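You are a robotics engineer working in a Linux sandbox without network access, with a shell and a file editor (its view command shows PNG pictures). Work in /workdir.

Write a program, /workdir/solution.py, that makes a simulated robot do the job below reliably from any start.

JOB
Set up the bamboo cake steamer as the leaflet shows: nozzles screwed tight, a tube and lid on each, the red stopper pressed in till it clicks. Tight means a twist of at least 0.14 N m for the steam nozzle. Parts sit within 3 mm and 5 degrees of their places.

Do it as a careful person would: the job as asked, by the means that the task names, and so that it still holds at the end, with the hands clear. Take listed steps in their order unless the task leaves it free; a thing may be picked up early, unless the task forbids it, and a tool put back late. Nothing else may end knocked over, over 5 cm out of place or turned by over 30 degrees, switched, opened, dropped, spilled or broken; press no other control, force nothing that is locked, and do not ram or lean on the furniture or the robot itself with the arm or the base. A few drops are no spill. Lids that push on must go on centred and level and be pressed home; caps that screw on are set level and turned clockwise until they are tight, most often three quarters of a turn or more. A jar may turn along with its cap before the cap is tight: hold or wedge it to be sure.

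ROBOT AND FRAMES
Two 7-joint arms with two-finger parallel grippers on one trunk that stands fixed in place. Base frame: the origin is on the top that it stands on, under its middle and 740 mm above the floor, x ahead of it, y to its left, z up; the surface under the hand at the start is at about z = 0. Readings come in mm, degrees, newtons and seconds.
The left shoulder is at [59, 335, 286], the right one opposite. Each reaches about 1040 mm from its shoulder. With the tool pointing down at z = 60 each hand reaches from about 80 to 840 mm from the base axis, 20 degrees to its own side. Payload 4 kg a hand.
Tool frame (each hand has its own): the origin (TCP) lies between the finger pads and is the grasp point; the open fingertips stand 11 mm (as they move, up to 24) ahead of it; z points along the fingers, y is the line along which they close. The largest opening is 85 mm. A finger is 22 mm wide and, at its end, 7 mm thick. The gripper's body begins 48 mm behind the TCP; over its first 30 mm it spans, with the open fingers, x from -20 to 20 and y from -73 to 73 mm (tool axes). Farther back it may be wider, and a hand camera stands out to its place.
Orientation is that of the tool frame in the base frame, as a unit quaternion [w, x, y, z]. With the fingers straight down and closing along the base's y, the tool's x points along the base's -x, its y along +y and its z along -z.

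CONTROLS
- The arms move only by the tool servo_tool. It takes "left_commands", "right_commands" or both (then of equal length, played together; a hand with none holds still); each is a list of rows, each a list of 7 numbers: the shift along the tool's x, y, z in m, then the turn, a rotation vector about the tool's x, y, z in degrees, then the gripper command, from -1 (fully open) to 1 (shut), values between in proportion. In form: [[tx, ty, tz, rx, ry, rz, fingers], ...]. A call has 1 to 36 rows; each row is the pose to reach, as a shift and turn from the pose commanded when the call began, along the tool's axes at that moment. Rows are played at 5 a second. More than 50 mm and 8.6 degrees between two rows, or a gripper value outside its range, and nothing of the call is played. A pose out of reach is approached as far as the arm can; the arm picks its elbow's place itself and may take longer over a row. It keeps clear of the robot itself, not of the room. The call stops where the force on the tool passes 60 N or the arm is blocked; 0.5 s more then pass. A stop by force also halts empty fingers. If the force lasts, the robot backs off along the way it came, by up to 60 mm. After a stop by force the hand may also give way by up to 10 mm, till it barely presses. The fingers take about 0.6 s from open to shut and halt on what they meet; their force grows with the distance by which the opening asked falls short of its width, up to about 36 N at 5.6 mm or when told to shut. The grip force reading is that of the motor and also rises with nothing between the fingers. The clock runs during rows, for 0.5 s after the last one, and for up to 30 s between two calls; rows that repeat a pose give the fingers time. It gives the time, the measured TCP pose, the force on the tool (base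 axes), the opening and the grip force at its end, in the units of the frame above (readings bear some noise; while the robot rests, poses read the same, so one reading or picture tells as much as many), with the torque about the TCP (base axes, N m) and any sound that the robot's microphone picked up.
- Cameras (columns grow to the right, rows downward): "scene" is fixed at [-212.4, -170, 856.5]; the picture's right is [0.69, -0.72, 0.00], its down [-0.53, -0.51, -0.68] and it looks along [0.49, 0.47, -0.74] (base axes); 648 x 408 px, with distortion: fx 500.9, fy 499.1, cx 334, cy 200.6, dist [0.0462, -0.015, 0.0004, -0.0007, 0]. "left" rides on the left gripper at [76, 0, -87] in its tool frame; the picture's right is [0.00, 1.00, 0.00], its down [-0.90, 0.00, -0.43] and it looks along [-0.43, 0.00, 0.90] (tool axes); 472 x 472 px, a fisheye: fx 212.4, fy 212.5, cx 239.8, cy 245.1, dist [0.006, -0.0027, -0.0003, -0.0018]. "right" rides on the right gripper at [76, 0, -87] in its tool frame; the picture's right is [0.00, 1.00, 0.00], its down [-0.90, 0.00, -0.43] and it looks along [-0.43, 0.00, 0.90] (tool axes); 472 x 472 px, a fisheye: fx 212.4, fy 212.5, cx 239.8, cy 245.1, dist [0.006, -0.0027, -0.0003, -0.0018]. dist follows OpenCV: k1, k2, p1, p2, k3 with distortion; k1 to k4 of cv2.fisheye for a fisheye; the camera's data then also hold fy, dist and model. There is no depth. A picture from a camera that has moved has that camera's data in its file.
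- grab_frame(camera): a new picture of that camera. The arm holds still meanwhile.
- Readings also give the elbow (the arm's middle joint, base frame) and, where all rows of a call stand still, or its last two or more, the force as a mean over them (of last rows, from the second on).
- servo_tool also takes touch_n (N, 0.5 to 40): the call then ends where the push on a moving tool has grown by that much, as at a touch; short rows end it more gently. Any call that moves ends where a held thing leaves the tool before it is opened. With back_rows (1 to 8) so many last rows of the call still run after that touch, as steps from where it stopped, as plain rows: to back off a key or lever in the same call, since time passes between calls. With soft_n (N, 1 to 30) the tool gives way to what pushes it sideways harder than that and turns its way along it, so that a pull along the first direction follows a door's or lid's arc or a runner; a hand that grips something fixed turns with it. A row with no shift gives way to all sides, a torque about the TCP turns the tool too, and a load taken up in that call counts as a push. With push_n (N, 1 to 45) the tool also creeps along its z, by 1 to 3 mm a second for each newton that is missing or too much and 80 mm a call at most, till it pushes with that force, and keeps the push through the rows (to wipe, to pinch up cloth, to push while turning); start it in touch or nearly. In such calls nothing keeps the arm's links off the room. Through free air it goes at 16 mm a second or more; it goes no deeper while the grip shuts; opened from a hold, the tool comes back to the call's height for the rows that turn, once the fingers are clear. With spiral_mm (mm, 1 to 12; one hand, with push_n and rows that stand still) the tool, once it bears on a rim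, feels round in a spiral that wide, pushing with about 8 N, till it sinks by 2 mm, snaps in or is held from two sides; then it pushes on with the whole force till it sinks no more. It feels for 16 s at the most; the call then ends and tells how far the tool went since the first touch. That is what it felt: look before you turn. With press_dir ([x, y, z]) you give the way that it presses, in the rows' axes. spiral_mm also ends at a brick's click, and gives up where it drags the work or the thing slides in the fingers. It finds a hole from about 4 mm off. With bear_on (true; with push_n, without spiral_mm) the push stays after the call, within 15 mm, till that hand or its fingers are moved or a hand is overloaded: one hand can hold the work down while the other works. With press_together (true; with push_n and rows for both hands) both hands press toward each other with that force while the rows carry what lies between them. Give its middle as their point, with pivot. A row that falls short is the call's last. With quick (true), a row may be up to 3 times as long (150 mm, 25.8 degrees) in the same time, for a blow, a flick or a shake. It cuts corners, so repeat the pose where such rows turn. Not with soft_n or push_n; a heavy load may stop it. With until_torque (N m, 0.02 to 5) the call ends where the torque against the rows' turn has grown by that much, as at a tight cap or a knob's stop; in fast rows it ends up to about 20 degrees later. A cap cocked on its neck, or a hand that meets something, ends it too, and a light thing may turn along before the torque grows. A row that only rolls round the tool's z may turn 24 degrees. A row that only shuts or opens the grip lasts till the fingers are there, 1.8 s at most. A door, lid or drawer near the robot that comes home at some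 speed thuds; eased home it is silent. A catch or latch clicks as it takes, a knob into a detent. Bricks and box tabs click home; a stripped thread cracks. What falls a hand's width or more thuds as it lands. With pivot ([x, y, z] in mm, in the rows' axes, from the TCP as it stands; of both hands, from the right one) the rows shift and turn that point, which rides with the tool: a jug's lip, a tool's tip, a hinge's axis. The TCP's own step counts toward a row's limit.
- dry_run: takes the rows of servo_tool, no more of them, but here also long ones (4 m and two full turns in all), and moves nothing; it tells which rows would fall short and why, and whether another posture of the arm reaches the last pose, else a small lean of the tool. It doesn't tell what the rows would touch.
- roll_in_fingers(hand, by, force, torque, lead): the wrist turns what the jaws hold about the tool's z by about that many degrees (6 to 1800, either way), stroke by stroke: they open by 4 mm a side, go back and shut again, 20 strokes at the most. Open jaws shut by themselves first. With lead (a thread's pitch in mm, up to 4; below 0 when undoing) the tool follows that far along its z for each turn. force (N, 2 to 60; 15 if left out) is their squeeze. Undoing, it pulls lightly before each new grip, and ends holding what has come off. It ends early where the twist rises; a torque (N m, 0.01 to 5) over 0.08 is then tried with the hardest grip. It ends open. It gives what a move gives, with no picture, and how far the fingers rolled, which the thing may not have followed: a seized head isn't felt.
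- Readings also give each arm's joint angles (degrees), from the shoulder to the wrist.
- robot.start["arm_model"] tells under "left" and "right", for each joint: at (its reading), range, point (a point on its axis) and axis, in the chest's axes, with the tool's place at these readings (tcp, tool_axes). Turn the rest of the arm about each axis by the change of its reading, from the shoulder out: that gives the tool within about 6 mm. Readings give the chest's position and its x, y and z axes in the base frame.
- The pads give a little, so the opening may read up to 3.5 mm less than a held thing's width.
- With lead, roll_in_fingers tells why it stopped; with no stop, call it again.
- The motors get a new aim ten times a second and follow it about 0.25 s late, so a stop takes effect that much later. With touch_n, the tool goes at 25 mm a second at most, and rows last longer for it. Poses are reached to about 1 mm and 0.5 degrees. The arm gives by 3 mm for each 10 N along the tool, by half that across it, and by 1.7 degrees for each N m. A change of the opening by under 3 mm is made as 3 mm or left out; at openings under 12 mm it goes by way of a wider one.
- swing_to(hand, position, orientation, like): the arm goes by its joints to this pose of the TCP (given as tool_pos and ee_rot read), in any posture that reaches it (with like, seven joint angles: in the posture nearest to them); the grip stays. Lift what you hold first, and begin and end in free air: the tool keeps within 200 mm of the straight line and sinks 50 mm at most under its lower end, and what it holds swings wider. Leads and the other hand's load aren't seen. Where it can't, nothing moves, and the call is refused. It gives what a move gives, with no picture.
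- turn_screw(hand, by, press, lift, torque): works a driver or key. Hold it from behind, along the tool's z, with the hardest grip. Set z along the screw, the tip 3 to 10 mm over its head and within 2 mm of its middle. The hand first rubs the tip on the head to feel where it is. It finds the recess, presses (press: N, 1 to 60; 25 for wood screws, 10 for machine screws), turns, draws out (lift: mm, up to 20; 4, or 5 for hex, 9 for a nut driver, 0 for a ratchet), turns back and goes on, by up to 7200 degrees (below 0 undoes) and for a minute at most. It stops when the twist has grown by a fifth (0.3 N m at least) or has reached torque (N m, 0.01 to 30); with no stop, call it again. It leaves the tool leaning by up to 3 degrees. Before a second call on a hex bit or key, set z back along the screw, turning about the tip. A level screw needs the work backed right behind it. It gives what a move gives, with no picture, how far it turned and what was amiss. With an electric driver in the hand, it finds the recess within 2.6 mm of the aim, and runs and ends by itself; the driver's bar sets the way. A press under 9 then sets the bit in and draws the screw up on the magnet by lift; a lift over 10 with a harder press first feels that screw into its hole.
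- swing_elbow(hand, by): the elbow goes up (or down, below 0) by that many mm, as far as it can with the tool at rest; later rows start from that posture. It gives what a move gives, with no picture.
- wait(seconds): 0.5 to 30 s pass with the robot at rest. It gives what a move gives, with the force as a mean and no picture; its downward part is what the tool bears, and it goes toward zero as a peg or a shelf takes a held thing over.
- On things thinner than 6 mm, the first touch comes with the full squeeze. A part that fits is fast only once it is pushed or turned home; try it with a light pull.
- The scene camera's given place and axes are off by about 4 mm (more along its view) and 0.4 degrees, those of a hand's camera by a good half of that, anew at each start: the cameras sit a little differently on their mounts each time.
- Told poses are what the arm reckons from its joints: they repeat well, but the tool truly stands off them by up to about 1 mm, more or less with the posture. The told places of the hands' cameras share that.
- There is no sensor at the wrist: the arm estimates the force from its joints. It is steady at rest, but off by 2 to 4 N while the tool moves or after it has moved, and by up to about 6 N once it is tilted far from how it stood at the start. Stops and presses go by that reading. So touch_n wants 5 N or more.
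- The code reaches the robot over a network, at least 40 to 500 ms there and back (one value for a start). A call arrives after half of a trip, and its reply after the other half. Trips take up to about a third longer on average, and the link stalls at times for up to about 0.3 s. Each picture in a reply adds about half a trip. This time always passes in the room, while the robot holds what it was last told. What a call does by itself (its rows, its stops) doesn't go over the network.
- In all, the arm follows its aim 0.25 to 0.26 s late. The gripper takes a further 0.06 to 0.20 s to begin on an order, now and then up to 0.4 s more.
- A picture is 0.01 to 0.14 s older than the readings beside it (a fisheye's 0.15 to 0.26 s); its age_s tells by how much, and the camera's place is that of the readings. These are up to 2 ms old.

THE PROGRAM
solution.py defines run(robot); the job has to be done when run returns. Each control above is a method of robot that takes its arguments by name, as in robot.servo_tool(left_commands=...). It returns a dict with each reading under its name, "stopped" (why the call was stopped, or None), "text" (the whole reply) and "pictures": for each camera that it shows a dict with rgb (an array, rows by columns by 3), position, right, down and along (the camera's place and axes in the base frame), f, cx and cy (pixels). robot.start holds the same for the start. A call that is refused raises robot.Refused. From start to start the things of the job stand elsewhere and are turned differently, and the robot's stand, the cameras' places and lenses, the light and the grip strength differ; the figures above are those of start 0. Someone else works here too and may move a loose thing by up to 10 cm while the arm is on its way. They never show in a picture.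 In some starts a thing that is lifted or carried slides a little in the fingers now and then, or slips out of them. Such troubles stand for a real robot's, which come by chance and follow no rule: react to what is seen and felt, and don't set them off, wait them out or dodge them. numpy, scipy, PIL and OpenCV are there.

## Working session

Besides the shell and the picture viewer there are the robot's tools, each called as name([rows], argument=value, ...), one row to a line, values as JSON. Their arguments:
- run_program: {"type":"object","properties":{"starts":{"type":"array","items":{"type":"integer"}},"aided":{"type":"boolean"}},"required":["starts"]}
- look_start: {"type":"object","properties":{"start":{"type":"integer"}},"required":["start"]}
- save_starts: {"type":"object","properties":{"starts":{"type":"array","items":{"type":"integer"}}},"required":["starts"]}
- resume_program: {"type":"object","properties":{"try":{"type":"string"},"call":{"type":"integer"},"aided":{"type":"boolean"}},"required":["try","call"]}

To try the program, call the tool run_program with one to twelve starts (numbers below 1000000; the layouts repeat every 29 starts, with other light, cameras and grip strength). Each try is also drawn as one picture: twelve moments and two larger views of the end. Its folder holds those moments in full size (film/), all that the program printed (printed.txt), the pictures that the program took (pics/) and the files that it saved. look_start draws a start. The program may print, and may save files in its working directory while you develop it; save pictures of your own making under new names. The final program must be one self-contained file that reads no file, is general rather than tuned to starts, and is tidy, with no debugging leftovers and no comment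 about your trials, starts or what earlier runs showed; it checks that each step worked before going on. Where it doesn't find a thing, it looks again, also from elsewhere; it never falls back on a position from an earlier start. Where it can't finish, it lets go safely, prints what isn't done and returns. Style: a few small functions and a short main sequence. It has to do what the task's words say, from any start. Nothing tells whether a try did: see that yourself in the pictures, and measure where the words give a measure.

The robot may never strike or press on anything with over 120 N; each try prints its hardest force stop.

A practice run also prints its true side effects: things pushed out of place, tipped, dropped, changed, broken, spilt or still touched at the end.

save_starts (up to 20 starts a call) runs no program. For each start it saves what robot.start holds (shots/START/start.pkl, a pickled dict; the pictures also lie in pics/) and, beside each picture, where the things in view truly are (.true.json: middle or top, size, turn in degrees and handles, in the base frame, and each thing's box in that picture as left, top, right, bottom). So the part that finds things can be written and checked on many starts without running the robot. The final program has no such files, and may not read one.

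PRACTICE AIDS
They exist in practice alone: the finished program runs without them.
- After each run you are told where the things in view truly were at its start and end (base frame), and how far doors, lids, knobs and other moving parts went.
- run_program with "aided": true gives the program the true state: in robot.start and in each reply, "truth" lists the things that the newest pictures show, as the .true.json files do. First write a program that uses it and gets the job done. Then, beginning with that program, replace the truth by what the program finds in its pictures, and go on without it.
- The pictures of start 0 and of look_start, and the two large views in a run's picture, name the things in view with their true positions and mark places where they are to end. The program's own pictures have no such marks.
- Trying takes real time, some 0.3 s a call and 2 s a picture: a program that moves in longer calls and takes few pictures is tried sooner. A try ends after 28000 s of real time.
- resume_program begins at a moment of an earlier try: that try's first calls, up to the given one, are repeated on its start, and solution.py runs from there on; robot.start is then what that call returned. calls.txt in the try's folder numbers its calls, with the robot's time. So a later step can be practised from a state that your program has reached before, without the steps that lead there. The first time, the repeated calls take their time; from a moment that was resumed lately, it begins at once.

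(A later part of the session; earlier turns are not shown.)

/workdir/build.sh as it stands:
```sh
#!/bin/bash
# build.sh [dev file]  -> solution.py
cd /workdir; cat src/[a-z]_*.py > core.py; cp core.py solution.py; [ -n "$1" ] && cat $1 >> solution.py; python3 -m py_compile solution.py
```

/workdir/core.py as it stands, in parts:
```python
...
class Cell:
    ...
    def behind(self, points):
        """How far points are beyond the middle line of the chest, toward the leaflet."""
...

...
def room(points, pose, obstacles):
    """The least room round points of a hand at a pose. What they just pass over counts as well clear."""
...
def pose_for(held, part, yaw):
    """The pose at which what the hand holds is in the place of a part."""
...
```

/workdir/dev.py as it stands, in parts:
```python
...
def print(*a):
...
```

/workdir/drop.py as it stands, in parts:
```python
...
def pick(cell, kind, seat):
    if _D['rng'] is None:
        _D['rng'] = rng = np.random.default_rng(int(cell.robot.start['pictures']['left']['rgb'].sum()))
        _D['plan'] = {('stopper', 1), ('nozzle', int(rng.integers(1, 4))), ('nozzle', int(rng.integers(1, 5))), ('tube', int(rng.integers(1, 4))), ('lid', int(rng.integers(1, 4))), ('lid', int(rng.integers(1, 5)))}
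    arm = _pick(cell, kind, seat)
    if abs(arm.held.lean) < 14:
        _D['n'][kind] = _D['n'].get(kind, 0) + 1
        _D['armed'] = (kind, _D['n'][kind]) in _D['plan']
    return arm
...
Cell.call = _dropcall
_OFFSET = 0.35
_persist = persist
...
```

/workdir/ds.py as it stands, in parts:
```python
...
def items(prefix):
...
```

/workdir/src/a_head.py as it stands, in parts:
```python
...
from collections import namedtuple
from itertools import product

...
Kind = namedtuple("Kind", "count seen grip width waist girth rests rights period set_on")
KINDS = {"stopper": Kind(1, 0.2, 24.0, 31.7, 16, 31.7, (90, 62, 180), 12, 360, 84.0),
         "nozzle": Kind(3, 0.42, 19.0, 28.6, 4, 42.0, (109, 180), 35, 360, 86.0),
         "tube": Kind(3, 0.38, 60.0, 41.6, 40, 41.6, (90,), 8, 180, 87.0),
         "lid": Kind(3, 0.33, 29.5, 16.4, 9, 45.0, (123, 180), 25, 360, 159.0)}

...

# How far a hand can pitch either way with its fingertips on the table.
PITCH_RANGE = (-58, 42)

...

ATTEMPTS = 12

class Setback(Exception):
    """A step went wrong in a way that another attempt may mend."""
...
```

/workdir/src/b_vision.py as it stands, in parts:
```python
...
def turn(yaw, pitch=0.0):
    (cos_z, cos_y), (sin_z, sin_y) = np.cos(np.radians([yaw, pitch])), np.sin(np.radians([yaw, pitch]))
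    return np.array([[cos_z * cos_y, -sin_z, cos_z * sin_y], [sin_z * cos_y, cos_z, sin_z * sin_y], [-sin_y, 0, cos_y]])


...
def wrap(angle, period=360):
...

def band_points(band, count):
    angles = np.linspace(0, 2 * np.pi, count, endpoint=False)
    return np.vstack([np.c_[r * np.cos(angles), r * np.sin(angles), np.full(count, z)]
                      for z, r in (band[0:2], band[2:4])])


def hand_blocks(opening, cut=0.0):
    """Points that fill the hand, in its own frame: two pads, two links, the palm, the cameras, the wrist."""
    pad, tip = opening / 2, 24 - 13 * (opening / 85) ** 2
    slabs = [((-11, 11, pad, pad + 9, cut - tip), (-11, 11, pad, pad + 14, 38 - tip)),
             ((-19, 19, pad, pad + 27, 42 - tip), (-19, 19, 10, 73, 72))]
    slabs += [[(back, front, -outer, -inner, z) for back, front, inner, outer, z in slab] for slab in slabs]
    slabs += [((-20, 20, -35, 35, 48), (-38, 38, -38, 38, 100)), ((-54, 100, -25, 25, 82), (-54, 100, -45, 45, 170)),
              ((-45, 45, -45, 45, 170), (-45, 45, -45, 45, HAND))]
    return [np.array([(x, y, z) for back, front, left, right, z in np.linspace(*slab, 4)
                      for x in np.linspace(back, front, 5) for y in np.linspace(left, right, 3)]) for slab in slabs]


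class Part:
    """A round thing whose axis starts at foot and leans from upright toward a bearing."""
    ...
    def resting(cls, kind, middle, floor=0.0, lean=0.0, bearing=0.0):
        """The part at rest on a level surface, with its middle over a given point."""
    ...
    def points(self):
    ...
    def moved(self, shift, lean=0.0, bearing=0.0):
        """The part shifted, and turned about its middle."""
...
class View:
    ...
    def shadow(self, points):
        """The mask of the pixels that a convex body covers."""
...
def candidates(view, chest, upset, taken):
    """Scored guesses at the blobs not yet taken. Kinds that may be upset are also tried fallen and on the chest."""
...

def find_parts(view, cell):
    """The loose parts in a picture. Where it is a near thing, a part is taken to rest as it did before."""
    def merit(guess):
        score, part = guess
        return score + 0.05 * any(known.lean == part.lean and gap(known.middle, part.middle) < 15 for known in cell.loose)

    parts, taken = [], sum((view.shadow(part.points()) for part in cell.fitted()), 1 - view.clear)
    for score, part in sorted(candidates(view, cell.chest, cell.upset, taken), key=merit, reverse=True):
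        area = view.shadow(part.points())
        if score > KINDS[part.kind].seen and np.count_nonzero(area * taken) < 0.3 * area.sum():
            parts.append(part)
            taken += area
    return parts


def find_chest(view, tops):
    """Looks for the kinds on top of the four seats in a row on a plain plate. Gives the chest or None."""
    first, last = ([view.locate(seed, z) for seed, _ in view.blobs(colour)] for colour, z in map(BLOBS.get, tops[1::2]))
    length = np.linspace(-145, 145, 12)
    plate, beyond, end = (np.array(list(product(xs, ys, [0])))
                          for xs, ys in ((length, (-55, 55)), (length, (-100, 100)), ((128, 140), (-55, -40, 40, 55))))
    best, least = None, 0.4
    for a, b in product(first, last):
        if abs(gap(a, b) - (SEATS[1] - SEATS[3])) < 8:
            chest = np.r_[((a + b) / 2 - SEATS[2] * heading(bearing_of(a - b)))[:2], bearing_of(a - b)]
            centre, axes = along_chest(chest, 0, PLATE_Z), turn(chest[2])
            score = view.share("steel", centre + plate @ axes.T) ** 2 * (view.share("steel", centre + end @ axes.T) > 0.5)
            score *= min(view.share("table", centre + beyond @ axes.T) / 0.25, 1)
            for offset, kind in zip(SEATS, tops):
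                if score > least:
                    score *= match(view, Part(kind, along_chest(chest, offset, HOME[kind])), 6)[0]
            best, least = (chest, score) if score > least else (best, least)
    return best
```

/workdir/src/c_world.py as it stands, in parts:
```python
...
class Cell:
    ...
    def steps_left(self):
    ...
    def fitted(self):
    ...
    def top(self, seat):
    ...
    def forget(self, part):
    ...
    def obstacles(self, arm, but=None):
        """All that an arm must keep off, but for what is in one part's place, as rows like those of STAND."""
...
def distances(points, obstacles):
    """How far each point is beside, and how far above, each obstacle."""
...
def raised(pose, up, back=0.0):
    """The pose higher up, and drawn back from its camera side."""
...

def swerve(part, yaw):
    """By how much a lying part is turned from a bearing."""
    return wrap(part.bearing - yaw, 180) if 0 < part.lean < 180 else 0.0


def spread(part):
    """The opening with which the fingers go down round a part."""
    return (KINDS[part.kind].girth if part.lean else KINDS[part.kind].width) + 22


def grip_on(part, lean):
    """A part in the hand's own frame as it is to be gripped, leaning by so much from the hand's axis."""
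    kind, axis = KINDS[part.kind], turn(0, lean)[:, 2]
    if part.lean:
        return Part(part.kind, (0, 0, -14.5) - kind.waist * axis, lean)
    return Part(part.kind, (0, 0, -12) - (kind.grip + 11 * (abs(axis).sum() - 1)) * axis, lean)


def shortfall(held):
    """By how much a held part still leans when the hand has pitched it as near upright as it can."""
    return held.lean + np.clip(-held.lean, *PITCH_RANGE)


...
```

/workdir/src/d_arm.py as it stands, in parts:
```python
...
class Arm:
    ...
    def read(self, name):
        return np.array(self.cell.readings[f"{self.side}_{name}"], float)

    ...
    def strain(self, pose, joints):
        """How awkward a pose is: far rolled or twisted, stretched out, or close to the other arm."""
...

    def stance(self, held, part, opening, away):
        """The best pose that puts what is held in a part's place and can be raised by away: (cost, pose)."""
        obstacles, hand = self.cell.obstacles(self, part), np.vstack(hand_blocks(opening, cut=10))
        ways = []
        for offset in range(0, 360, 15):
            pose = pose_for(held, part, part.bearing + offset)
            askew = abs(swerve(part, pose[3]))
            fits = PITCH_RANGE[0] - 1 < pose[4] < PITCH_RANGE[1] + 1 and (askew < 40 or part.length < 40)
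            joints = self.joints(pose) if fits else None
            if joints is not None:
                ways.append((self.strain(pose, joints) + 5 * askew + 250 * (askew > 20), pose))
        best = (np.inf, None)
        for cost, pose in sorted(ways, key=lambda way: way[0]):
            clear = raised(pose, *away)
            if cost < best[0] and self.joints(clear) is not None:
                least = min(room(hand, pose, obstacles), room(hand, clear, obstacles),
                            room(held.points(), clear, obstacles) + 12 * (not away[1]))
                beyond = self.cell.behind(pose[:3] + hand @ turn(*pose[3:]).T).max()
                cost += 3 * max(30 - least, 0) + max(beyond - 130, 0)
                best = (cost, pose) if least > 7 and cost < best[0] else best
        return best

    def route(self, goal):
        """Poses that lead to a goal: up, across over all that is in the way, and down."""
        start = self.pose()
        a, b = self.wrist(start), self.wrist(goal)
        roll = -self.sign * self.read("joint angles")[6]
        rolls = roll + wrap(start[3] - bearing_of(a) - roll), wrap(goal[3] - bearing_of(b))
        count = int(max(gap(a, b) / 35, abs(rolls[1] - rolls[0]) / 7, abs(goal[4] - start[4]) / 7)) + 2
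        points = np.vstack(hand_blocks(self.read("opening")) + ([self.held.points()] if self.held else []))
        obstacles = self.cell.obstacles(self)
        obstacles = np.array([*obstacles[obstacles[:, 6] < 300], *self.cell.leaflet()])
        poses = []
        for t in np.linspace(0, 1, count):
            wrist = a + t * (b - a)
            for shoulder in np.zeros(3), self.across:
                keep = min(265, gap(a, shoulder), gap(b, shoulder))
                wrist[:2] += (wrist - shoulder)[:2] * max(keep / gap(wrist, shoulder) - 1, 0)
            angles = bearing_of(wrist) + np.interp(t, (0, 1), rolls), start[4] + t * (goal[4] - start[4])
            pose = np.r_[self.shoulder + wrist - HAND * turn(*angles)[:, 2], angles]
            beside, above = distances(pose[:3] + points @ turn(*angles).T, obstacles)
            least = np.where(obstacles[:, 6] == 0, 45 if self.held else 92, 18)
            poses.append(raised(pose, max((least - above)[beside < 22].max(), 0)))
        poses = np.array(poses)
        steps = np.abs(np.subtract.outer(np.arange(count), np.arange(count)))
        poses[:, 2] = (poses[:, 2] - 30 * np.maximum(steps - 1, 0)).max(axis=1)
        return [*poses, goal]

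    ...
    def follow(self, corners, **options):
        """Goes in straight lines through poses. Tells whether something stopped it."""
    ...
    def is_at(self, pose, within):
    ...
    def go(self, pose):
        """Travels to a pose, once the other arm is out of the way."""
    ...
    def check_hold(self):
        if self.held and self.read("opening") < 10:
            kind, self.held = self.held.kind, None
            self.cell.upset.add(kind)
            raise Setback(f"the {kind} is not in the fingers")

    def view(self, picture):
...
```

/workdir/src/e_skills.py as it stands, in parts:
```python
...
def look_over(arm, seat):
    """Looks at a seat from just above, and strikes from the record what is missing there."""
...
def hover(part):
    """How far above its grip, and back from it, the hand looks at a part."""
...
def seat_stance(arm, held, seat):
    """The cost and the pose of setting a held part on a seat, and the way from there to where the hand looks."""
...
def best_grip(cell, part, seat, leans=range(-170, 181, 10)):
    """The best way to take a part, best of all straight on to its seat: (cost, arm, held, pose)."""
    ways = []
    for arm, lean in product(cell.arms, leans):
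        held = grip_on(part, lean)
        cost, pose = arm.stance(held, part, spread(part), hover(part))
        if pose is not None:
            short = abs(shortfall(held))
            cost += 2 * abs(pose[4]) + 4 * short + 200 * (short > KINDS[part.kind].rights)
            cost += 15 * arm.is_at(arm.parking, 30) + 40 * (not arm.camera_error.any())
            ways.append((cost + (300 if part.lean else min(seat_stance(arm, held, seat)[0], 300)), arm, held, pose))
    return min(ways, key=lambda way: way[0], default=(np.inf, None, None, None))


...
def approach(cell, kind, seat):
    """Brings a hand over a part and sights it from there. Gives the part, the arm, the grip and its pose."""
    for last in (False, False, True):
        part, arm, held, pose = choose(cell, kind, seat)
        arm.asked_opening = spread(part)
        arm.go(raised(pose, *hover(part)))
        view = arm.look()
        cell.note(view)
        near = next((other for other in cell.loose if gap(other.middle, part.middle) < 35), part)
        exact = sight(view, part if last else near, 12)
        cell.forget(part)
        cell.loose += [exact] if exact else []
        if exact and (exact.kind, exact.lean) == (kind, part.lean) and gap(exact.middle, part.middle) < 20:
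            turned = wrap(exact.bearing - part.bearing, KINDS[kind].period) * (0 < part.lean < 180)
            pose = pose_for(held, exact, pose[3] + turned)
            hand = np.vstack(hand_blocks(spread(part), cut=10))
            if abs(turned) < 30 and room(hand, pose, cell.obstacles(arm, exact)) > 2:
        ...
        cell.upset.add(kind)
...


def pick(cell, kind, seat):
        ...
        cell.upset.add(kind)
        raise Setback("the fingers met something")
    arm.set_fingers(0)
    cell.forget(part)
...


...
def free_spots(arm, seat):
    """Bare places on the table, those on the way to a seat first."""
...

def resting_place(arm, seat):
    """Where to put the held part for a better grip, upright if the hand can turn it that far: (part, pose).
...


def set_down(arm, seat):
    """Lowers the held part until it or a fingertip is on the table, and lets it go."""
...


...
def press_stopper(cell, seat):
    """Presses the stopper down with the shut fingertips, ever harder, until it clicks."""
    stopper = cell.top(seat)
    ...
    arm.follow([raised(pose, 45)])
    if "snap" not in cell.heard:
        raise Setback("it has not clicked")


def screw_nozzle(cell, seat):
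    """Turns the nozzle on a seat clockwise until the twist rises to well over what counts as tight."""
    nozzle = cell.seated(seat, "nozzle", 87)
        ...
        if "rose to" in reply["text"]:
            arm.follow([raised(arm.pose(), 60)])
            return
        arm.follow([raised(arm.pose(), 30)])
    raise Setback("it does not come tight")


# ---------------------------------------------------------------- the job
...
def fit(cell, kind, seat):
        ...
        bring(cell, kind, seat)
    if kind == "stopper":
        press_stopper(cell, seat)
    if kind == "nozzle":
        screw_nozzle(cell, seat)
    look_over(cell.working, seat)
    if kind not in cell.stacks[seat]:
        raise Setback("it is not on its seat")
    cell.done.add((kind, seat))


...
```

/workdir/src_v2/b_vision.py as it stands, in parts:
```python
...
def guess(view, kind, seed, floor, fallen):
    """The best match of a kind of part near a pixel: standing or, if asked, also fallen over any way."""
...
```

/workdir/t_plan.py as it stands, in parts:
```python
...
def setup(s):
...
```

View /workdir/o.png

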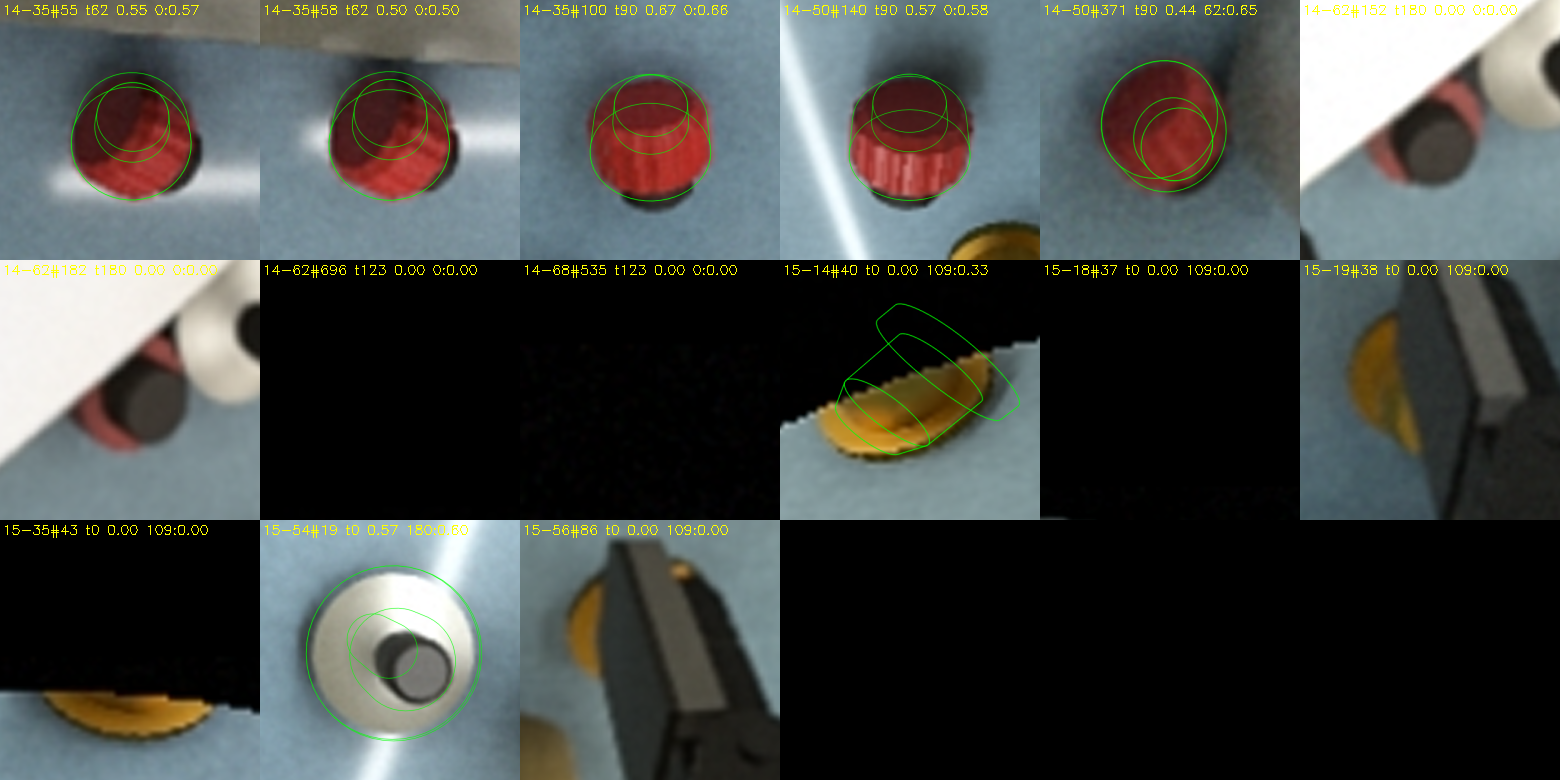

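```bash
cd /workdir && cp -r src src_v3 && python3 - <<'EOF'
def edit(p,*pairs):
    s=open(p).read()
    for a,b in pairs:
        assert s.count(a)==1,(p,a,s.count(a)); s=s.replace(a,b)
    open(p,'w').write(s)
def between(p,a,b):
    s=open(p).read(); return s[s.index(a):s.index(b)]
edit('src/a_head.py',
 ('from itertools import product','from itertools import islice, product'),
 ('Kind(1, 0.2, 24.0, 31.7, 16, 31.7, (90, 62, 180), 12,','Kind(1, 0.2, 24.0, 31.7, 15, 31.7, (90, 62, 180), 16,'),
 ('(109, 180), 35,','(109, 180), 48,'),('(90,), 8,','(90,), 14,'),('(123, 180), 25,','(123,), 32,'),
 ('''# How far a hand can pitch either way with its fingertips on the table.
PITCH_RANGE = (-58, 42)''','''# How far a hand can pitch either way with its fingertips on the table: at best, and nearly anywhere.
PITCH_RANGE, EASY_PITCH = (-58, 43), (-22, 43)'''),
 ('ATTEMPTS = 12','ATTEMPTS = 20'))
p='src/b_vision.py'
edit(p,(between(p,'def find_parts','def find_chest'),'''def find_parts(view, cell):
    """The loose parts in a picture: the best guesses that do not overlap."""
    parts, taken = [], sum((view.shadow(part.points()) for part in cell.fitted()), 1 - view.clear)
    for score, part in sorted(candidates(view, cell.chest, cell.upset, taken), key=lambda guess: -guess[0]):
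        area = view.shadow(part.points())
        if score > KINDS[part.kind].seen and np.count_nonzero(area * taken) < 0.3 * area.sum():
            parts.append(part)
            taken += area
    return parts


'''))
edit('src/c_world.py',
 ('(0, 0, -14.5) - kind.waist','(0, 0, 0.4 * kind.girth - 27) - kind.waist'),
 ('as near upright as it can."""\n    return held.lean + np.clip(-held.lean, *PITCH_RANGE)','as near upright as is easy."""\n    return abs(held.lean + np.clip(-held.lean, *EASY_PITCH))'))
edit('src/d_arm.py',
 ('''        if self.held and self.read("opening") < 10:''','''        if self.held and (self.read("opening") < 10 or "left the tool" in str(self.cell.readings.get("stopped"))):'''))
p='src/e_skills.py'
edit(p,
 ('''            short = abs(shortfall(held))
            cost += 2 * abs(pose[4]) + 4 * short + 200 * (short > KINDS[part.kind].rights)''',
  '''            cost += 2 * abs(pose[4]) + 3 * shortfall(held) + 200 * (shortfall(held) > KINDS[part.kind].rights)'''),
 (between(p,'def resting_place','def set_down'),'''def landings(arm, seat, rest, askew):
    """Ways to let the held part go so that it comes to rest at a lean: (cost with the next grip, part, pose)."""
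    held = arm.held
    wanted = np.copysign(rest, held.lean) - held.lean
    most = np.clip(wanted, *PITCH_RANGE)
    slants = wanted - np.copysign(np.arange(abs(most), -1, -9), most)
    spots, bearings = free_spots(arm, seat)[:150], range(0, 360 if rest else 1, 45)
    for slant, spot, bearing in product(slants[abs(slants) <= KINDS[held.kind].rights], spots, bearings):
        part = Part.resting(held.kind, spot, 0, rest, bearing)
        cost, pose = arm.stance(held.moved(0, lean=slant), part.moved([0, 0, 12]), arm.read("opening") + 22, (50, 0))
        if cost < 100:
            part = part.moved(0, bearing=askew)
            yield cost + best_grip(arm.cell, part, seat, range(-140, 81, 10) if rest else (0, -10, 10))[0], part, pose


def resting_place(arm, seat):
    """Where to put the held part for a better grip, as near upright as can be: (part, pose).
    Failing all else, it is the place from which it was taken."""
    taken, pose = arm.origin
    askew, least, best = swerve(taken, pose[3]), np.inf, arm.origin
    for rest in sorted({0, min(KINDS[taken.kind].rests[0], taken.lean), taken.lean})[abs(askew) > 20:]:
        for cost, *way in islice(landings(arm, seat, rest, askew), 400 if rest else 60):
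            least, best = (cost, way) if cost < least else (least, best)
            if least < (620 if rest else 160):
                break
        if least < np.inf:
            break
    return best


'''),
 ('''    if "snap" not in cell.heard:
        raise Setback("it has not clicked")
''','''    return "snap" in cell.heard
'''),
 ('ever harder, until it clicks."""','ever harder. Tells whether it clicked."""'),
 ('''    """Turns the nozzle on a seat clockwise until the twist rises to well over what counts as tight."""''',
  '''    """Turns the nozzle on a seat clockwise. Tells whether the twist rose to well over what counts as tight."""'''),
 ('''            raise Setback("the fingers met something")
        reply =''','''            break
        reply ='''),
 ('''            arm.follow([raised(arm.pose(), 60)])
            return
        arm.follow([raised(arm.pose(), 30)])
    raise Setback("it does not come tight")
''','''            arm.follow([raised(arm.pose(), 60)])
            return True
        arm.follow([raised(arm.pose(), 30)])
    arm.follow([raised(pose, 60)])
    return False
'''),
 ('''    if kind == "stopper":
        press_stopper(cell, seat)
    if kind == "nozzle":
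        screw_nozzle(cell, seat)
    look_over(cell.working, seat)
    if kind not in cell.stacks[seat]:
        raise Setback("it is not on its seat")
''','''    fasten = {"stopper": press_stopper, "nozzle": screw_nozzle}.get(kind)
    fast = fasten is None or fasten(cell, seat)
    look_over(cell.working, seat)
    if kind not in cell.stacks[seat]:
        raise Setback("it is not on its seat")
    if not fast:
        raise Setback("it is not fast")
'''))
EOF
./build.sh && cat > t28.py <<'EOF'
from t_plan import *
# plan-level simulation of righting: random fallen parts; how many put-downs till it can go on its seat
rng=np.random.default_rng(int(sys.argv[1])); from collections import Counter; res={}; worst=0
for trial in range(int(sys.argv[2])):
    s=rng.integers(29); cell=setup(s); kind,lean=[(k,l) for k in KINDS for l in KINDS[k].rests][trial%7]
    steps=cell.steps_left(); k=rng.choice([i for i,st in enumerate(steps) if st[0]==kind])
    for kk,seat in steps[:k+1]:
        P=sorted((p for p in cell.loose if p.kind==kk),key=lambda p:p.middle[1])
        if P: last=P[0]; cell.forget(last)
        if (kk,seat)!=steps[k]: cell.stacks[seat].append(kk)
    for _ in range(200):
        xy=last.middle+rng.uniform(0,1)*(cell.top(seat).foot-last.middle)+rng.normal(0,45,3); part=Part.resting(kind,xy,0,lean,rng.uniform(0,360))
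        O=np.array([r for r in cell.obstacles(cell.arms[0])[:-0 or None] if 0<r[6] and r[5]!=120])
        if distances(part.points(),O)[0].min()>1: break
    cell.loose.append(part); trace=f'{s} {kind} {lean} {part.middle[:2]} b{part.bearing:.0f} room {distances(part.points(),O)[0].min():.0f}'; out='LOOP'
    for n in range(6):
        t0=time.process_time(); cost,arm,held,pose=best_grip(cell,part,seat)
        if arm is None: out='NOGRIP'; break
        if not part.lean and seat_stance(arm,held,seat)[1] is not None: out=n; break
        cell.forget(part); cell.readings[arm.side+'_tool_pos']=pose[:3]; cell.readings[arm.side+'_opening']=spread(part)-22; arm.held=held; arm.origin=(part,pose)
        part,put=resting_place(arm,seat); arm.held=None; cell.loose.append(part); dt=time.process_time()-t0; worst=max(worst,dt)
        trace+=f' |{arm.side[0]} p{pose[4]:.0f} -> {part.middle[:2]} L{part.lean} p{put[4]:.0f} {dt:.0f}s'
    res.setdefault((kind,lean),Counter())[out]+=1
    if out in('LOOP','NOGRIP') or out>3: print(out,trace,flush=True)
for k,v in res.items(): print(k,dict(v))
print('worst cpu',worst)
EOF
(OMP_NUM_THREADS=1 timeout 550 python3 t28.py 0 70 > /tmp/a & OMP_NUM_THREADS=1 timeout 550 python3 t28.py 1 70 > /tmp/b; wait); cut -c1-260 /tmp/a /tmp/b
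```

```text
Traceback (most recent call last):
  File "/workdir/t28.py", line 21, in <module>
    part,put=resting_place(arm,seat); arm.held=None; cell.loose.append(part); dt=time.process_time()-t0; worst=max(worst,dt)
             ~~~~~~~~~~~~~^^^^^^^^^^
  File "/workdir/core.py", line 889, in resting_place
    for rest in sorted({0, min(KINDS[taken.kind].rests[0], taken.lean), taken.lean})[abs(askew) > 20:]:
                ~~~~~~~~~~~~~~~~~~~~~~~~~~~~~~~~~~~~~~~~~~~~~~~~~~~~~~~~~~~~~~~~~~~~^^^^^^^^^^^^^^^^^^
TypeError: slice indices must be integers or None or have an __index__ method
Traceback (most recent call last):
  File "/workdir/t28.py", line 21, in <module>
    part,put=resting_place(arm,seat); arm.held=None; cell.loose.append(part); dt=time.process_time()-t0; worst=max(worst,dt)
             ~~~~~~~~~~~~~^^^^^^^^^^
  File "/workdir/core.py", line 889, in resting_place
    for rest in sorted({0, min(KINDS[taken.kind].rests[0], taken.lean), taken.lean})[abs(askew) > 20:]:
                ~~~~~~~~~~~~~~~~~~~~~~~~~~~~~~~~~~~~~~~~~~~~~~~~~~~~~~~~~~~~~~~~~~~~^^^^^^^^^^^^^^^^^^
TypeError: slice indices must be integers or None or have an __index__ method
```

```bash
cd /workdir && python3 - <<'EOF'
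p='src/e_skills.py'; s=open(p).read()
s=s.replace('''    for rest in sorted({0, min(KINDS[taken.kind].rests[0], taken.lean), taken.lean})[abs(askew) > 20:]:
''','''    rests = sorted({0, min(KINDS[taken.kind].rests[0], taken.lean), taken.lean})
    for rest in rests if abs(askew) < 20 else rests[1:]:
''')
open(p,'w').write(s)
EOF
./build.sh; (OMP_NUM_THREADS=1 timeout 550 python3 t28.py 0 70 > /tmp/a & OMP_NUM_THREADS=1 timeout 550 python3 t28.py 1 70 > /tmp/b; wait); cut -c1-260 /tmp/a /tmp/b
```

```text
NOGRIP 14 tube 90 [349. 266.] b288 room 3
4 1 stopper 180 [ 310. -127.] b271 room 2 |l p-10 -> [ 360. -300.] L180.0 p-10 48s |l p-30 -> [ 270. -360.] L180.0 p-30 47s |l p-50 -> [150. 540.] L90.0 p40 66s |r p-40 -> [150. 210.] L0.0 p43 1s
NOGRIP 13 tube 90 [286. 161.] b23 room 26
NOGRIP 23 stopper 90 [ 309. -414.] b38 room 9
NOGRIP 15 tube 90 [264. -61.] b273 room 26
NOGRIP 23 stopper 62 [ 305. -405.] b315 room 11
```

```bash
cd /workdir && for r in runs/012* runs/013* runs/015*; do f=$r/log.txt; [ -f $f ] || f=$r/printed.txt; grep -h "left the tool" $f | sed 's/ F\[.*//; s/  */ /g' | while read l; do n=$(echo $l | cut -d' ' -f1); echo "$r $l $(grep -B400 -- " $n " $f | grep '^== ' | tail -1 | cut -d' ' -f2-4)"; done; done; grep -h "left the tool" runs/015_start19/log.txt | cut -c150-600
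```

```text
runs/012_start24 #113 294.1 l servo_t left_=14 [336.5 181.8 130.2 -9.2 -0.3] nozzle seat 2
runs/012_start3 #173 550.8 r servo_t right=20 [252.2 244.2 171.5 43.7 -0. ] tube seat 2
runs/013_start31 #222 678.0 r servo_t right=9 [277.8 247.3 165.3 68.9 -9.9] tube seat 2
runs/013_start31 #250 729.3 l servo_t left_=10 [442. 424. 201.8 -92.6 0.3] tube seat 1
runs/013_start35 #61 142.9 r servo_t right=11 [412.7 -27.1 160.8 -62.7 -0.4] nozzle seat 1
runs/013_start50 #123 417.0 r servo_t right=10 [229.7 136.7 123.2 -51.8 0.4] nozzle seat 3
runs/015_start50 #95 283.8 l servo_t left_=8 [281.9 36.8 131.9 -47.3 0.3] nozzle seat 2
runs/015_start50 #203 494.3 r servo_t right=4 [ 245.9 90.1 58.9 -177.9 18.9] nozzle seat 2
runs/015_start50 #227 543.5 r servo_t right=20 [ 252.7 43.9 118.7 -209. 9.2] nozzle seat 2
```

```bash
cd /workdir && cat > edit.py <<'EOF'
def edit(p,*pairs):
    s=open(p).read()
    for a,b in pairs:
        assert s.count(a)==1,(p,a,s.count(a)); s=s.replace(a,b)
    open(p,'w').write(s)
def between(p,a,b):
    s=open(p).read(); i=s.index(a); return s[i:s.index(b,i)]
EOF
python3 - <<'EOF'
from edit import *
edit('src/a_head.py',('from itertools import','from functools import lru_cache\nfrom itertools import'))
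edit('src/b_vision.py',('def band_points(','@lru_cache\ndef band_points('),('def hand_blocks(','@lru_cache\ndef hand_blocks('),
 ('''    (cos_z, cos_y), (sin_z, sin_y) = np.cos(np.radians([yaw, pitch])), np.sin(np.radians([yaw, pitch]))
''','''    cos_z, sin_z, cos_y, sin_y = cos(radians(yaw)), sin(radians(yaw)), cos(radians(pitch)), sin(radians(pitch))
'''))
edit('src/a_head.py',('import islice, product\n','import islice, product\nfrom math import cos, radians, sin\n'))
p='src/d_arm.py'
edit(p,(between(p,'    def stance','    def route'),'''    def stances(self, held, part):
        """The poses in easy reach that put what is held in a part's place, each with its cost."""
        for yaw in part.bearing + np.arange(0, 360, 15):
            pose, askew = pose_for(held, part, yaw), abs(swerve(part, yaw))
            fits = PITCH_RANGE[0] - 1 < pose[4] < PITCH_RANGE[1] + 1 and (askew < 40 or part.length < 40)
            joints = self.joints(pose) if fits else None
            if joints is not None:
                yield self.strain(pose, joints) + 5 * askew + 250 * (askew > 20), pose

    def stance(self, held, part, opening, away):
        """The best of those poses that has room and can be raised by away: (cost, pose)."""
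        ways, best = sorted(self.stances(held, part), key=lambda way: way[0]), (np.inf, None)
        if not ways:
            return best
        obstacles, hand = self.cell.obstacles(self, part), np.vstack(hand_blocks(opening, cut=10))
        for cost, pose in ways:
            clear = raised(pose, *away)
            if cost < best[0] and self.joints(clear) is not None and (least := room(hand, pose, obstacles)) > 7:
                least = min(least, room(hand, clear, obstacles),
                            room(held.points(), clear, obstacles) + 12 * (not away[1]))
                beyond = self.cell.behind(pose[:3] + hand @ turn(*pose[3:]).T).max()
                cost += 3 * max(30 - least, 0) + max(beyond - 130, 0)
                best = (cost, pose) if least > 7 and cost < best[0] else best
        return best

'''))
edit('src/e_skills.py',('range(0, 360 if rest else 1, 45)','range(0, 360 if 0 < rest < 180 else 1, 45)'),
 ('slants[abs(slants) <= KINDS[held.kind].rights]','slants[abs(slants) <= (30 if rest else KINDS[held.kind].rights)]'),
 ('400 if rest else 60','160 if 0 < rest < 180 else 40'))
EOF
./build.sh; python3 --version; OMP_NUM_THREADS=1 timeout 500 python3 -m cProfile -s tottime t28.py 0 14 | head -40 | cut -c1-220
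```

```text
Python 3.13.15
         593682 function calls (576843 primitive calls) in 0.643 seconds

   Ordered by: internal time

   ncalls  tottime  percall  cumtime  percall filename:lineno(function)
    91/89    0.087    0.001    0.090    0.001 {built-in method _imp.create_dynamic}
      505    0.053    0.000    0.053    0.000 {built-in method marshal.loads}
     1003    0.044    0.000    0.044    0.000 {method 'read' of '_io.BufferedReader' objects}
       42    0.020    0.000    0.020    0.000 {built-in method builtins.compile}
    91/74    0.018    0.000    0.060    0.001 {built-in method _imp.exec_dynamic}
      242    0.014    0.000    0.014    0.000 {built-in method builtins.eval}
      505    0.010    0.000    0.064    0.000 <frozen importlib._bootstrap_external>:779(_compile_bytecode)
  714/676    0.010    0.000    0.031    0.000 {built-in method builtins.__build_class__}
     1006    0.008    0.000    0.008    0.000 {built-in method _io.open_code}
  695/110    0.008    0.000    0.022    0.000 _parser.py:511(_parse)
     2658    0.008    0.000    0.008    0.000 {built-in method posix.stat}
       16    0.007    0.000    0.007    0.000 {method 'reduce' of 'numpy.ufunc' objects}
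66504/65191    0.007    0.000    0.007    0.000 {built-in method builtins.len}
     1062    0.007    0.000    0.029    0.000 <frozen importlib._bootstrap_external>:1621(find_spec)
 1283/110    0.006    0.000    0.015    0.000 _compiler.py:37(_compile)
      134    0.006    0.000    0.010    0.000 inspect.py:900(cleandoc)
     1656    0.005    0.000    0.012    0.000 _docscrape.py:168(_is_at_section)
     2182    0.005    0.000    0.014    0.000 _docscrape.py:67(read_to_condition)
     1824    0.005    0.000    0.005    0.000 {method 'sub' of 're.Pattern' objects}
     1108    0.005    0.000    0.005    0.000 {method 'findall' of 're.Pattern' objects}
    36750    0.005    0.000    0.005    0.000 {built-in method builtins.isinstance}
    529/1    0.005    0.000    0.647    0.647 {built-in method builtins.exec}
 4397/113    0.005    0.000    0.010    0.000 copy.py:119(deepcopy)
     5630    0.005    0.000    0.008    0.000 <frozen importlib._bootstrap_external>:131(_path_join)
        1    0.005    0.005    0.016    0.016 core.py:166(colour_layers)
     1021    0.004    0.000    0.012    0.000 <frozen importlib._bootstrap>:304(acquire)
      508    0.004    0.000    0.152    0.000 <frozen importlib._bootstrap_external>:1090(get_code)
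    28727    0.004    0.000    0.004    0.000 {method 'append' of 'list' objects}
       72    0.004    0.000    1.553    0.022 __init__.py:1(<module>)
       69    0.004    0.000    0.004    0.000 {built-in method posix.listdir}
    15128    0.004    0.000    0.004    0.000 {built-in method builtins.getattr}
    11000    0.004    0.000    0.004    0.000 {method 'join' of 'str' objects}
      644    0.003    0.000    0.041    0.000 <frozen importlib._bootstrap>:1240(_find_spec)
    23967    0.003    0.000    0.003    0.000 {method 'strip' of 'str' objects}
    650/1    0.003    0.000    0.613    0.613 <frozen importlib._bootstrap>:1349(_find_and_load)
```

```bash
cd /workdir && sed -i 's/return np.array(self.cell.readings\[f"{self.side}_{name}"\], float)/return np.float64(self.cell.readings[f"{self.side}_{name}"])/' src/d_arm.py && ./build.sh && OMP_NUM_THREADS=1 timeout 500 python3 -m cProfile -s tottime t28.py 0 14 2>&1 | head -32 | cut -c1-220
```

```text
('stopper', 90) {2: 1, 1: 1}
('stopper', 62) {1: 2}
('stopper', 180) {3: 1, 2: 1}
('nozzle', 109) {1: 1, 2: 1}
('nozzle', 180) {2: 2}
('tube', 90) {3: 1, 1: 1}
('lid', 123) {2: 2}
worst cpu 9.630493198
         71805567 function calls (71756183 primitive calls) in 68.090 seconds

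   Ordered by: internal time

   ncalls  tottime  percall  cumtime  percall filename:lineno(function)
   945533    7.966    0.000   11.528    0.000 _index_tricks_impl.py:344(__getitem__)
    45876    5.009    0.000    6.226    0.000 core.py:493(distances)
   792840    4.202    0.000   16.749    0.000 core.py:535(pose_for)
  6588622    3.804    0.000    3.821    0.000 {built-in method numpy.array}
     1464    3.669    0.003    7.344    0.005 core.py:291(edges)
  1946769    3.272    0.000    7.217    0.000 core.py:75(turn)
   240995    3.082    0.000    9.624    0.000 core.py:570(joints)
   596490    1.317    0.000    2.320    0.000 _linalg.py:2623(norm)
   114313    1.216    0.000   28.139    0.000 core.py:591(stances)
   573943    1.169    0.000    1.169    0.000 core.py:84(bearing_of)
     3849    1.161    0.000    1.161    0.000 {matchTemplate}
  8300006    1.160    0.000    1.192    0.000 {built-in method builtins.isinstance}
    67964    1.160    0.000    2.204    0.000 core.py:210(project)
   322273    1.080    0.000    2.288    0.000 core.py:566(wrist)
    45793    1.052    0.000    7.590    0.000 core.py:501(room)
  6722750    0.945    0.000    0.945    0.000 {method 'append' of 'list' objects}
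    91752    0.939    0.000    0.939    0.000 {method 'outer' of 'numpy.ufunc' objects}
   406498    0.937    0.000    0.937    0.000 {method 'reduce' of 'numpy.ufunc' objects}
   221918    0.886    0.000    0.886    0.000 core.py:135(place)
```

```bash
cd /workdir && sed -i "s/\[(k,l) for k in KINDS for l in KINDS\[k\].rests\]\[trial%7\]/[('nozzle',109),('tube',90)][trial%2] if len(sys.argv)>3 else [(k,l) for k in KINDS for l in KINDS[k].rests][trial%7]/" t28.py && (OMP_NUM_THREADS=1 timeout 560 python3 t28.py 2 140 main > /tmp/a & OMP_NUM_THREADS=1 timeout 560 python3 t28.py 1 105 > /tmp/b; wait); cut -c1-260 /tmp/a /tmp/b
```

```text
NOGRIP 18 tube 90 [ 324. -234.] b245 room 2
NOGRIP 0 tube 90 [505. 402.] b276 room 18
NOGRIP 13 tube 90 [ 288. -313.] b103 room 18
NOGRIP 12 tube 90 [264. 405.] b152 room 32
NOGRIP 7 tube 90 [435. 202.] b158 room 5
('nozzle', 109) {1: 31, 2: 39}
('tube', 90) {2: 34, 1: 29, 3: 2, 'NOGRIP': 5}
worst cpu 5.598942248000014
LOOP 1 stopper 180 [ 310. -127.] b271 room 2 |l p-10 -> [ 360. -300.] L180.0 p-10 1s |l p-30 -> [240. 510.] L90.0 p43 6s |l p0 -> [210. 540.] L90.0 p0 5s |l p0 -> [210. 540.] L90.0 p0 5s |l p0 -> [210. 540.] L90.0 p0 5s |l p0 -> [210. 540.] L90.0 p0 5s
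NOGRIP 13 tube 90 [286. 161.] b23 room 26
NOGRIP 23 stopper 90 [ 309. -414.] b38 room 9
NOGRIP 15 tube 90 [264. -61.] b273 room 26
NOGRIP 23 stopper 62 [ 305. -405.] b315 room 11
LOOP 21 stopper 180 [ 455. -311.] b241 room 66 |r p-10 -> [ 455. -311.] L180.0 p-10 1s |r p-10 -> [ 455. -311.] L180.0 p-10 1s |r p-10 -> [ 455. -311.] L180.0 p-10 1s |r p-10 -> [ 455. -311.] L180.0 p-10 1s |r p-10 -> [ 455. -311.] L180.0 p-10 1s |r p-10 -> [ 
NOGRIP 2 nozzle 180 [302. 361.] b35 room 8
4 0 lid 123 [225. 324.] b291 room 63 |r p-13 -> [150. 120.] L123.0 p-13 6s |r p-33 -> [120. 120.] L123.0 p-24 7s |r p-43 -> [120. 480.] L123.0 p-43 7s |r p-53 -> [150. 150.] L0.0 p43 0s
NOGRIP 3 tube 90 [253. 140.] b72 room 4
LOOP 27 lid 123 [224. -80.] b158 room 71 |r p-3 -> [210.  60.] L123.0 p-3 6s |r p-13 -> [240.  90.] L123.0 p-13 6s |r p-13 -> [240.  90.] L123.0 p-13 6s |r p-13 -> [240.  90.] L123.0 p-13 6s |r p-13 -> [240.  90.] L123.0 p-13 6s |r p-13 -> [240.  90.] L123.0 p
NOGRIP 13 tube 90 [282. 146.] b17 room 6
LOOP 15 stopper 180 [ 481. -299.] b265 room 59 |r p-10 -> [300. 150.] L180.0 p-10 1s |r p-10 -> [210. 150.] L180.0 p-10 1s |r p-10 -> [210. 150.] L180.0 p-10 1s |r p-10 -> [210. 150.] L180.0 p-10 1s |r p-10 -> [210. 150.] L180.0 p-10 1s |r p-10 -> [210. 150.] 
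4 28 lid 123 [ 301. -102.] b291 room 32 |r p27 -> [240. -30.] L123.0 p27 6s |r p-3 -> [180. -90.] L123.0 p-3 6s |l p-33 -> [ 150. -150.] L123.0 p-33 2s |l p-53 -> [ 180. -150.] L0.0 p43 0s
LOOP 21 stopper 180 [ 410. -263.] b72 room 3 |r p-10 -> [ 410. -263.] L180.0 p-10 1s |r p-10 -> [ 410. -263.] L180.0 p-10 1s |r p-10 -> [ 410. -263.] L180.0 p-10 1s |r p-10 -> [ 410. -263.] L180.0 p-10 1s |r p-10 -> [ 410. -263.] L180.0 p-10 1s |r p-10 -> [ 41
('stopper', 90) {2: 13, 'NOGRIP': 1, 3: 1}
('stopper', 62) {1: 10, 'NOGRIP': 1, 2: 4}
('stopper', 180) {'LOOP': 4, 3: 6, 2: 5}
('nozzle', 109) {1: 8, 2: 7}
('nozzle', 180) {2: 14, 'NOGRIP': 1}
('tube', 90) {'NOGRIP': 4, 2: 7, 1: 3, 3: 1}
('lid', 123) {1: 2, 3: 4, 2: 6, 4: 2, 'LOOP': 1}
worst cpu 8.837652678000012
```

```bash
cd /workdir && python3 - <<'EOF'
from edit import *
p='src/c_world.py'
edit(p,(between(p,'def swerve','def spread'),'''def swerve(part, yaw):
    """By how much a lying part is turned from a bearing."""
    return wrap(part.bearing - yaw, 180) if 0 < part.lean < 180 else 0.0


def endwise(part, yaw):
    """Whether a hand at this yaw would close on the ends of a lying tube."""
    return part.kind == "tube" and abs(swerve(part, yaw)) > 80


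'''))
edit('src/d_arm.py',
 ('''            fits = PITCH_RANGE[0] - 1 < pose[4] < PITCH_RANGE[1] + 1 and (askew < 40 or part.length < 40)
            joints = self.joints(pose) if fits else None
''','''            spans = askew < 40 or part.kind != "tube" or endwise(part, yaw)
            joints = self.joints(pose) if spans and PITCH_RANGE[0] - 1 < pose[4] < PITCH_RANGE[1] + 1 else None
'''),
 ('''        if not ways:
            return best
        obstacles, hand = self.cell.obstacles(self, part), np.vstack(hand_blocks(opening, cut=10))
        for cost, pose in ways:
            clear = raised(pose, *away)
''','''        obstacles = self.cell.obstacles(self, part) if ways else None
        for cost, pose in ways:
            clear, hand = raised(pose, *away), np.vstack(hand_blocks(85 if endwise(part, pose[3]) else opening, cut=10))
'''))
edit('src/e_skills.py',
 ('''            cost += 2 * abs(pose[4]) + 3 * shortfall(held) + 200 * (shortfall(held) > KINDS[part.kind].rights)
            cost += 15 * arm.is_at(arm.parking, 30) + 40 * (not arm.camera_error.any())
            ways.append((cost + (300 if part.lean else min(seat_stance(arm, held, seat)[0], 300)), arm, held, pose))
''','''            if not part.lean:
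                cost += 2 * abs(pose[4]) + min(seat_stance(arm, held, seat)[0], 300)
            elif abs(swerve(part, pose[3])) > 20:
                cost += 800 + 2 * abs(pose[4])
            else:
                cost += 300 + 3 * shortfall(held) + 200 * (shortfall(held) > KINDS[part.kind].rights)
            cost += 15 * arm.is_at(arm.parking, 30) + 40 * (not arm.camera_error.any())
            ways.append((cost, arm, held, pose))
'''),
 ('free_spots(arm, seat)[:150], range','free_spots(arm, seat)[::4 if rest else 1], range'),
 ('least < (620 if rest else 160)','least < (545 if rest else 160)'),
 ('''        arm.asked_opening = spread(part)
        arm.go(raised(pose, *hover(part)))''','''        arm.asked_opening = 85 if endwise(part, pose[3]) else spread(part)
        arm.go(raised(pose, *hover(part)))'''),
 ('hand = np.vstack(hand_blocks(spread(part), cut=10))','hand = np.vstack(hand_blocks(arm.asked_opening, cut=10))'))
EOF
./build.sh; (OMP_NUM_THREADS=1 timeout 560 python3 t28.py 2 200 main > /tmp/a & OMP_NUM_THREADS=1 timeout 560 python3 t28.py 1 105 > /tmp/b; wait); cut -c1-260 /tmp/a /tmp/b
```

```text
NOGRIP 18 tube 90 [ 324. -234.] b245 room 2
NOGRIP 13 tube 90 [ 288. -313.] b103 room 18
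('nozzle', 109) {1: 49, 2: 51}
('tube', 90) {2: 40, 1: 58, 'NOGRIP': 2}
worst cpu 3.6202585480000096
NOGRIP 23 stopper 90 [ 309. -414.] b38 room 9
NOGRIP 23 stopper 62 [ 305. -405.] b315 room 11
NOGRIP 2 nozzle 180 [302. 361.] b35 room 8
('stopper', 90) {2: 14, 'NOGRIP': 1}
('stopper', 62) {1: 10, 'NOGRIP': 1, 2: 4}
('stopper', 180) {2: 12, 3: 3}
('nozzle', 109) {1: 8, 2: 7}
('nozzle', 180) {2: 14, 'NOGRIP': 1}
('tube', 90) {2: 11, 1: 4}
('lid', 123) {1: 3, 2: 12}
worst cpu 6.622106438000003
```

```bash
cd /workdir && sed -i 's/^_OFFSET = 0.35/_OFFSET = 0.0/' drop.py && python3 - <<'EOF'
from edit import *
edit('drop.py',("_D['plan'] = {('stopper', 1), ('nozzle', int(rng.integers(1, 4))), ('nozzle', int(rng.integers(1, 5))), ('tube', int(rng.integers(1, 4))), ('lid', int(rng.integers(1, 4))), ('lid', int(rng.integers(1, 5)))}",
 "_D['plan'] = {('stopper', int(rng.integers(0, 2))), ('nozzle', int(rng.integers(1, 3))), ('nozzle', int(rng.integers(3, 5))), ('tube', int(rng.integers(1, 3))), ('tube', int(rng.integers(3, 5))), ('lid', int(rng.integers(1, 4)))}"))
EOF
cat dev.py drop.py > dev_drop.py && ./build.sh dev_drop.py
```

```text
(no output)
```

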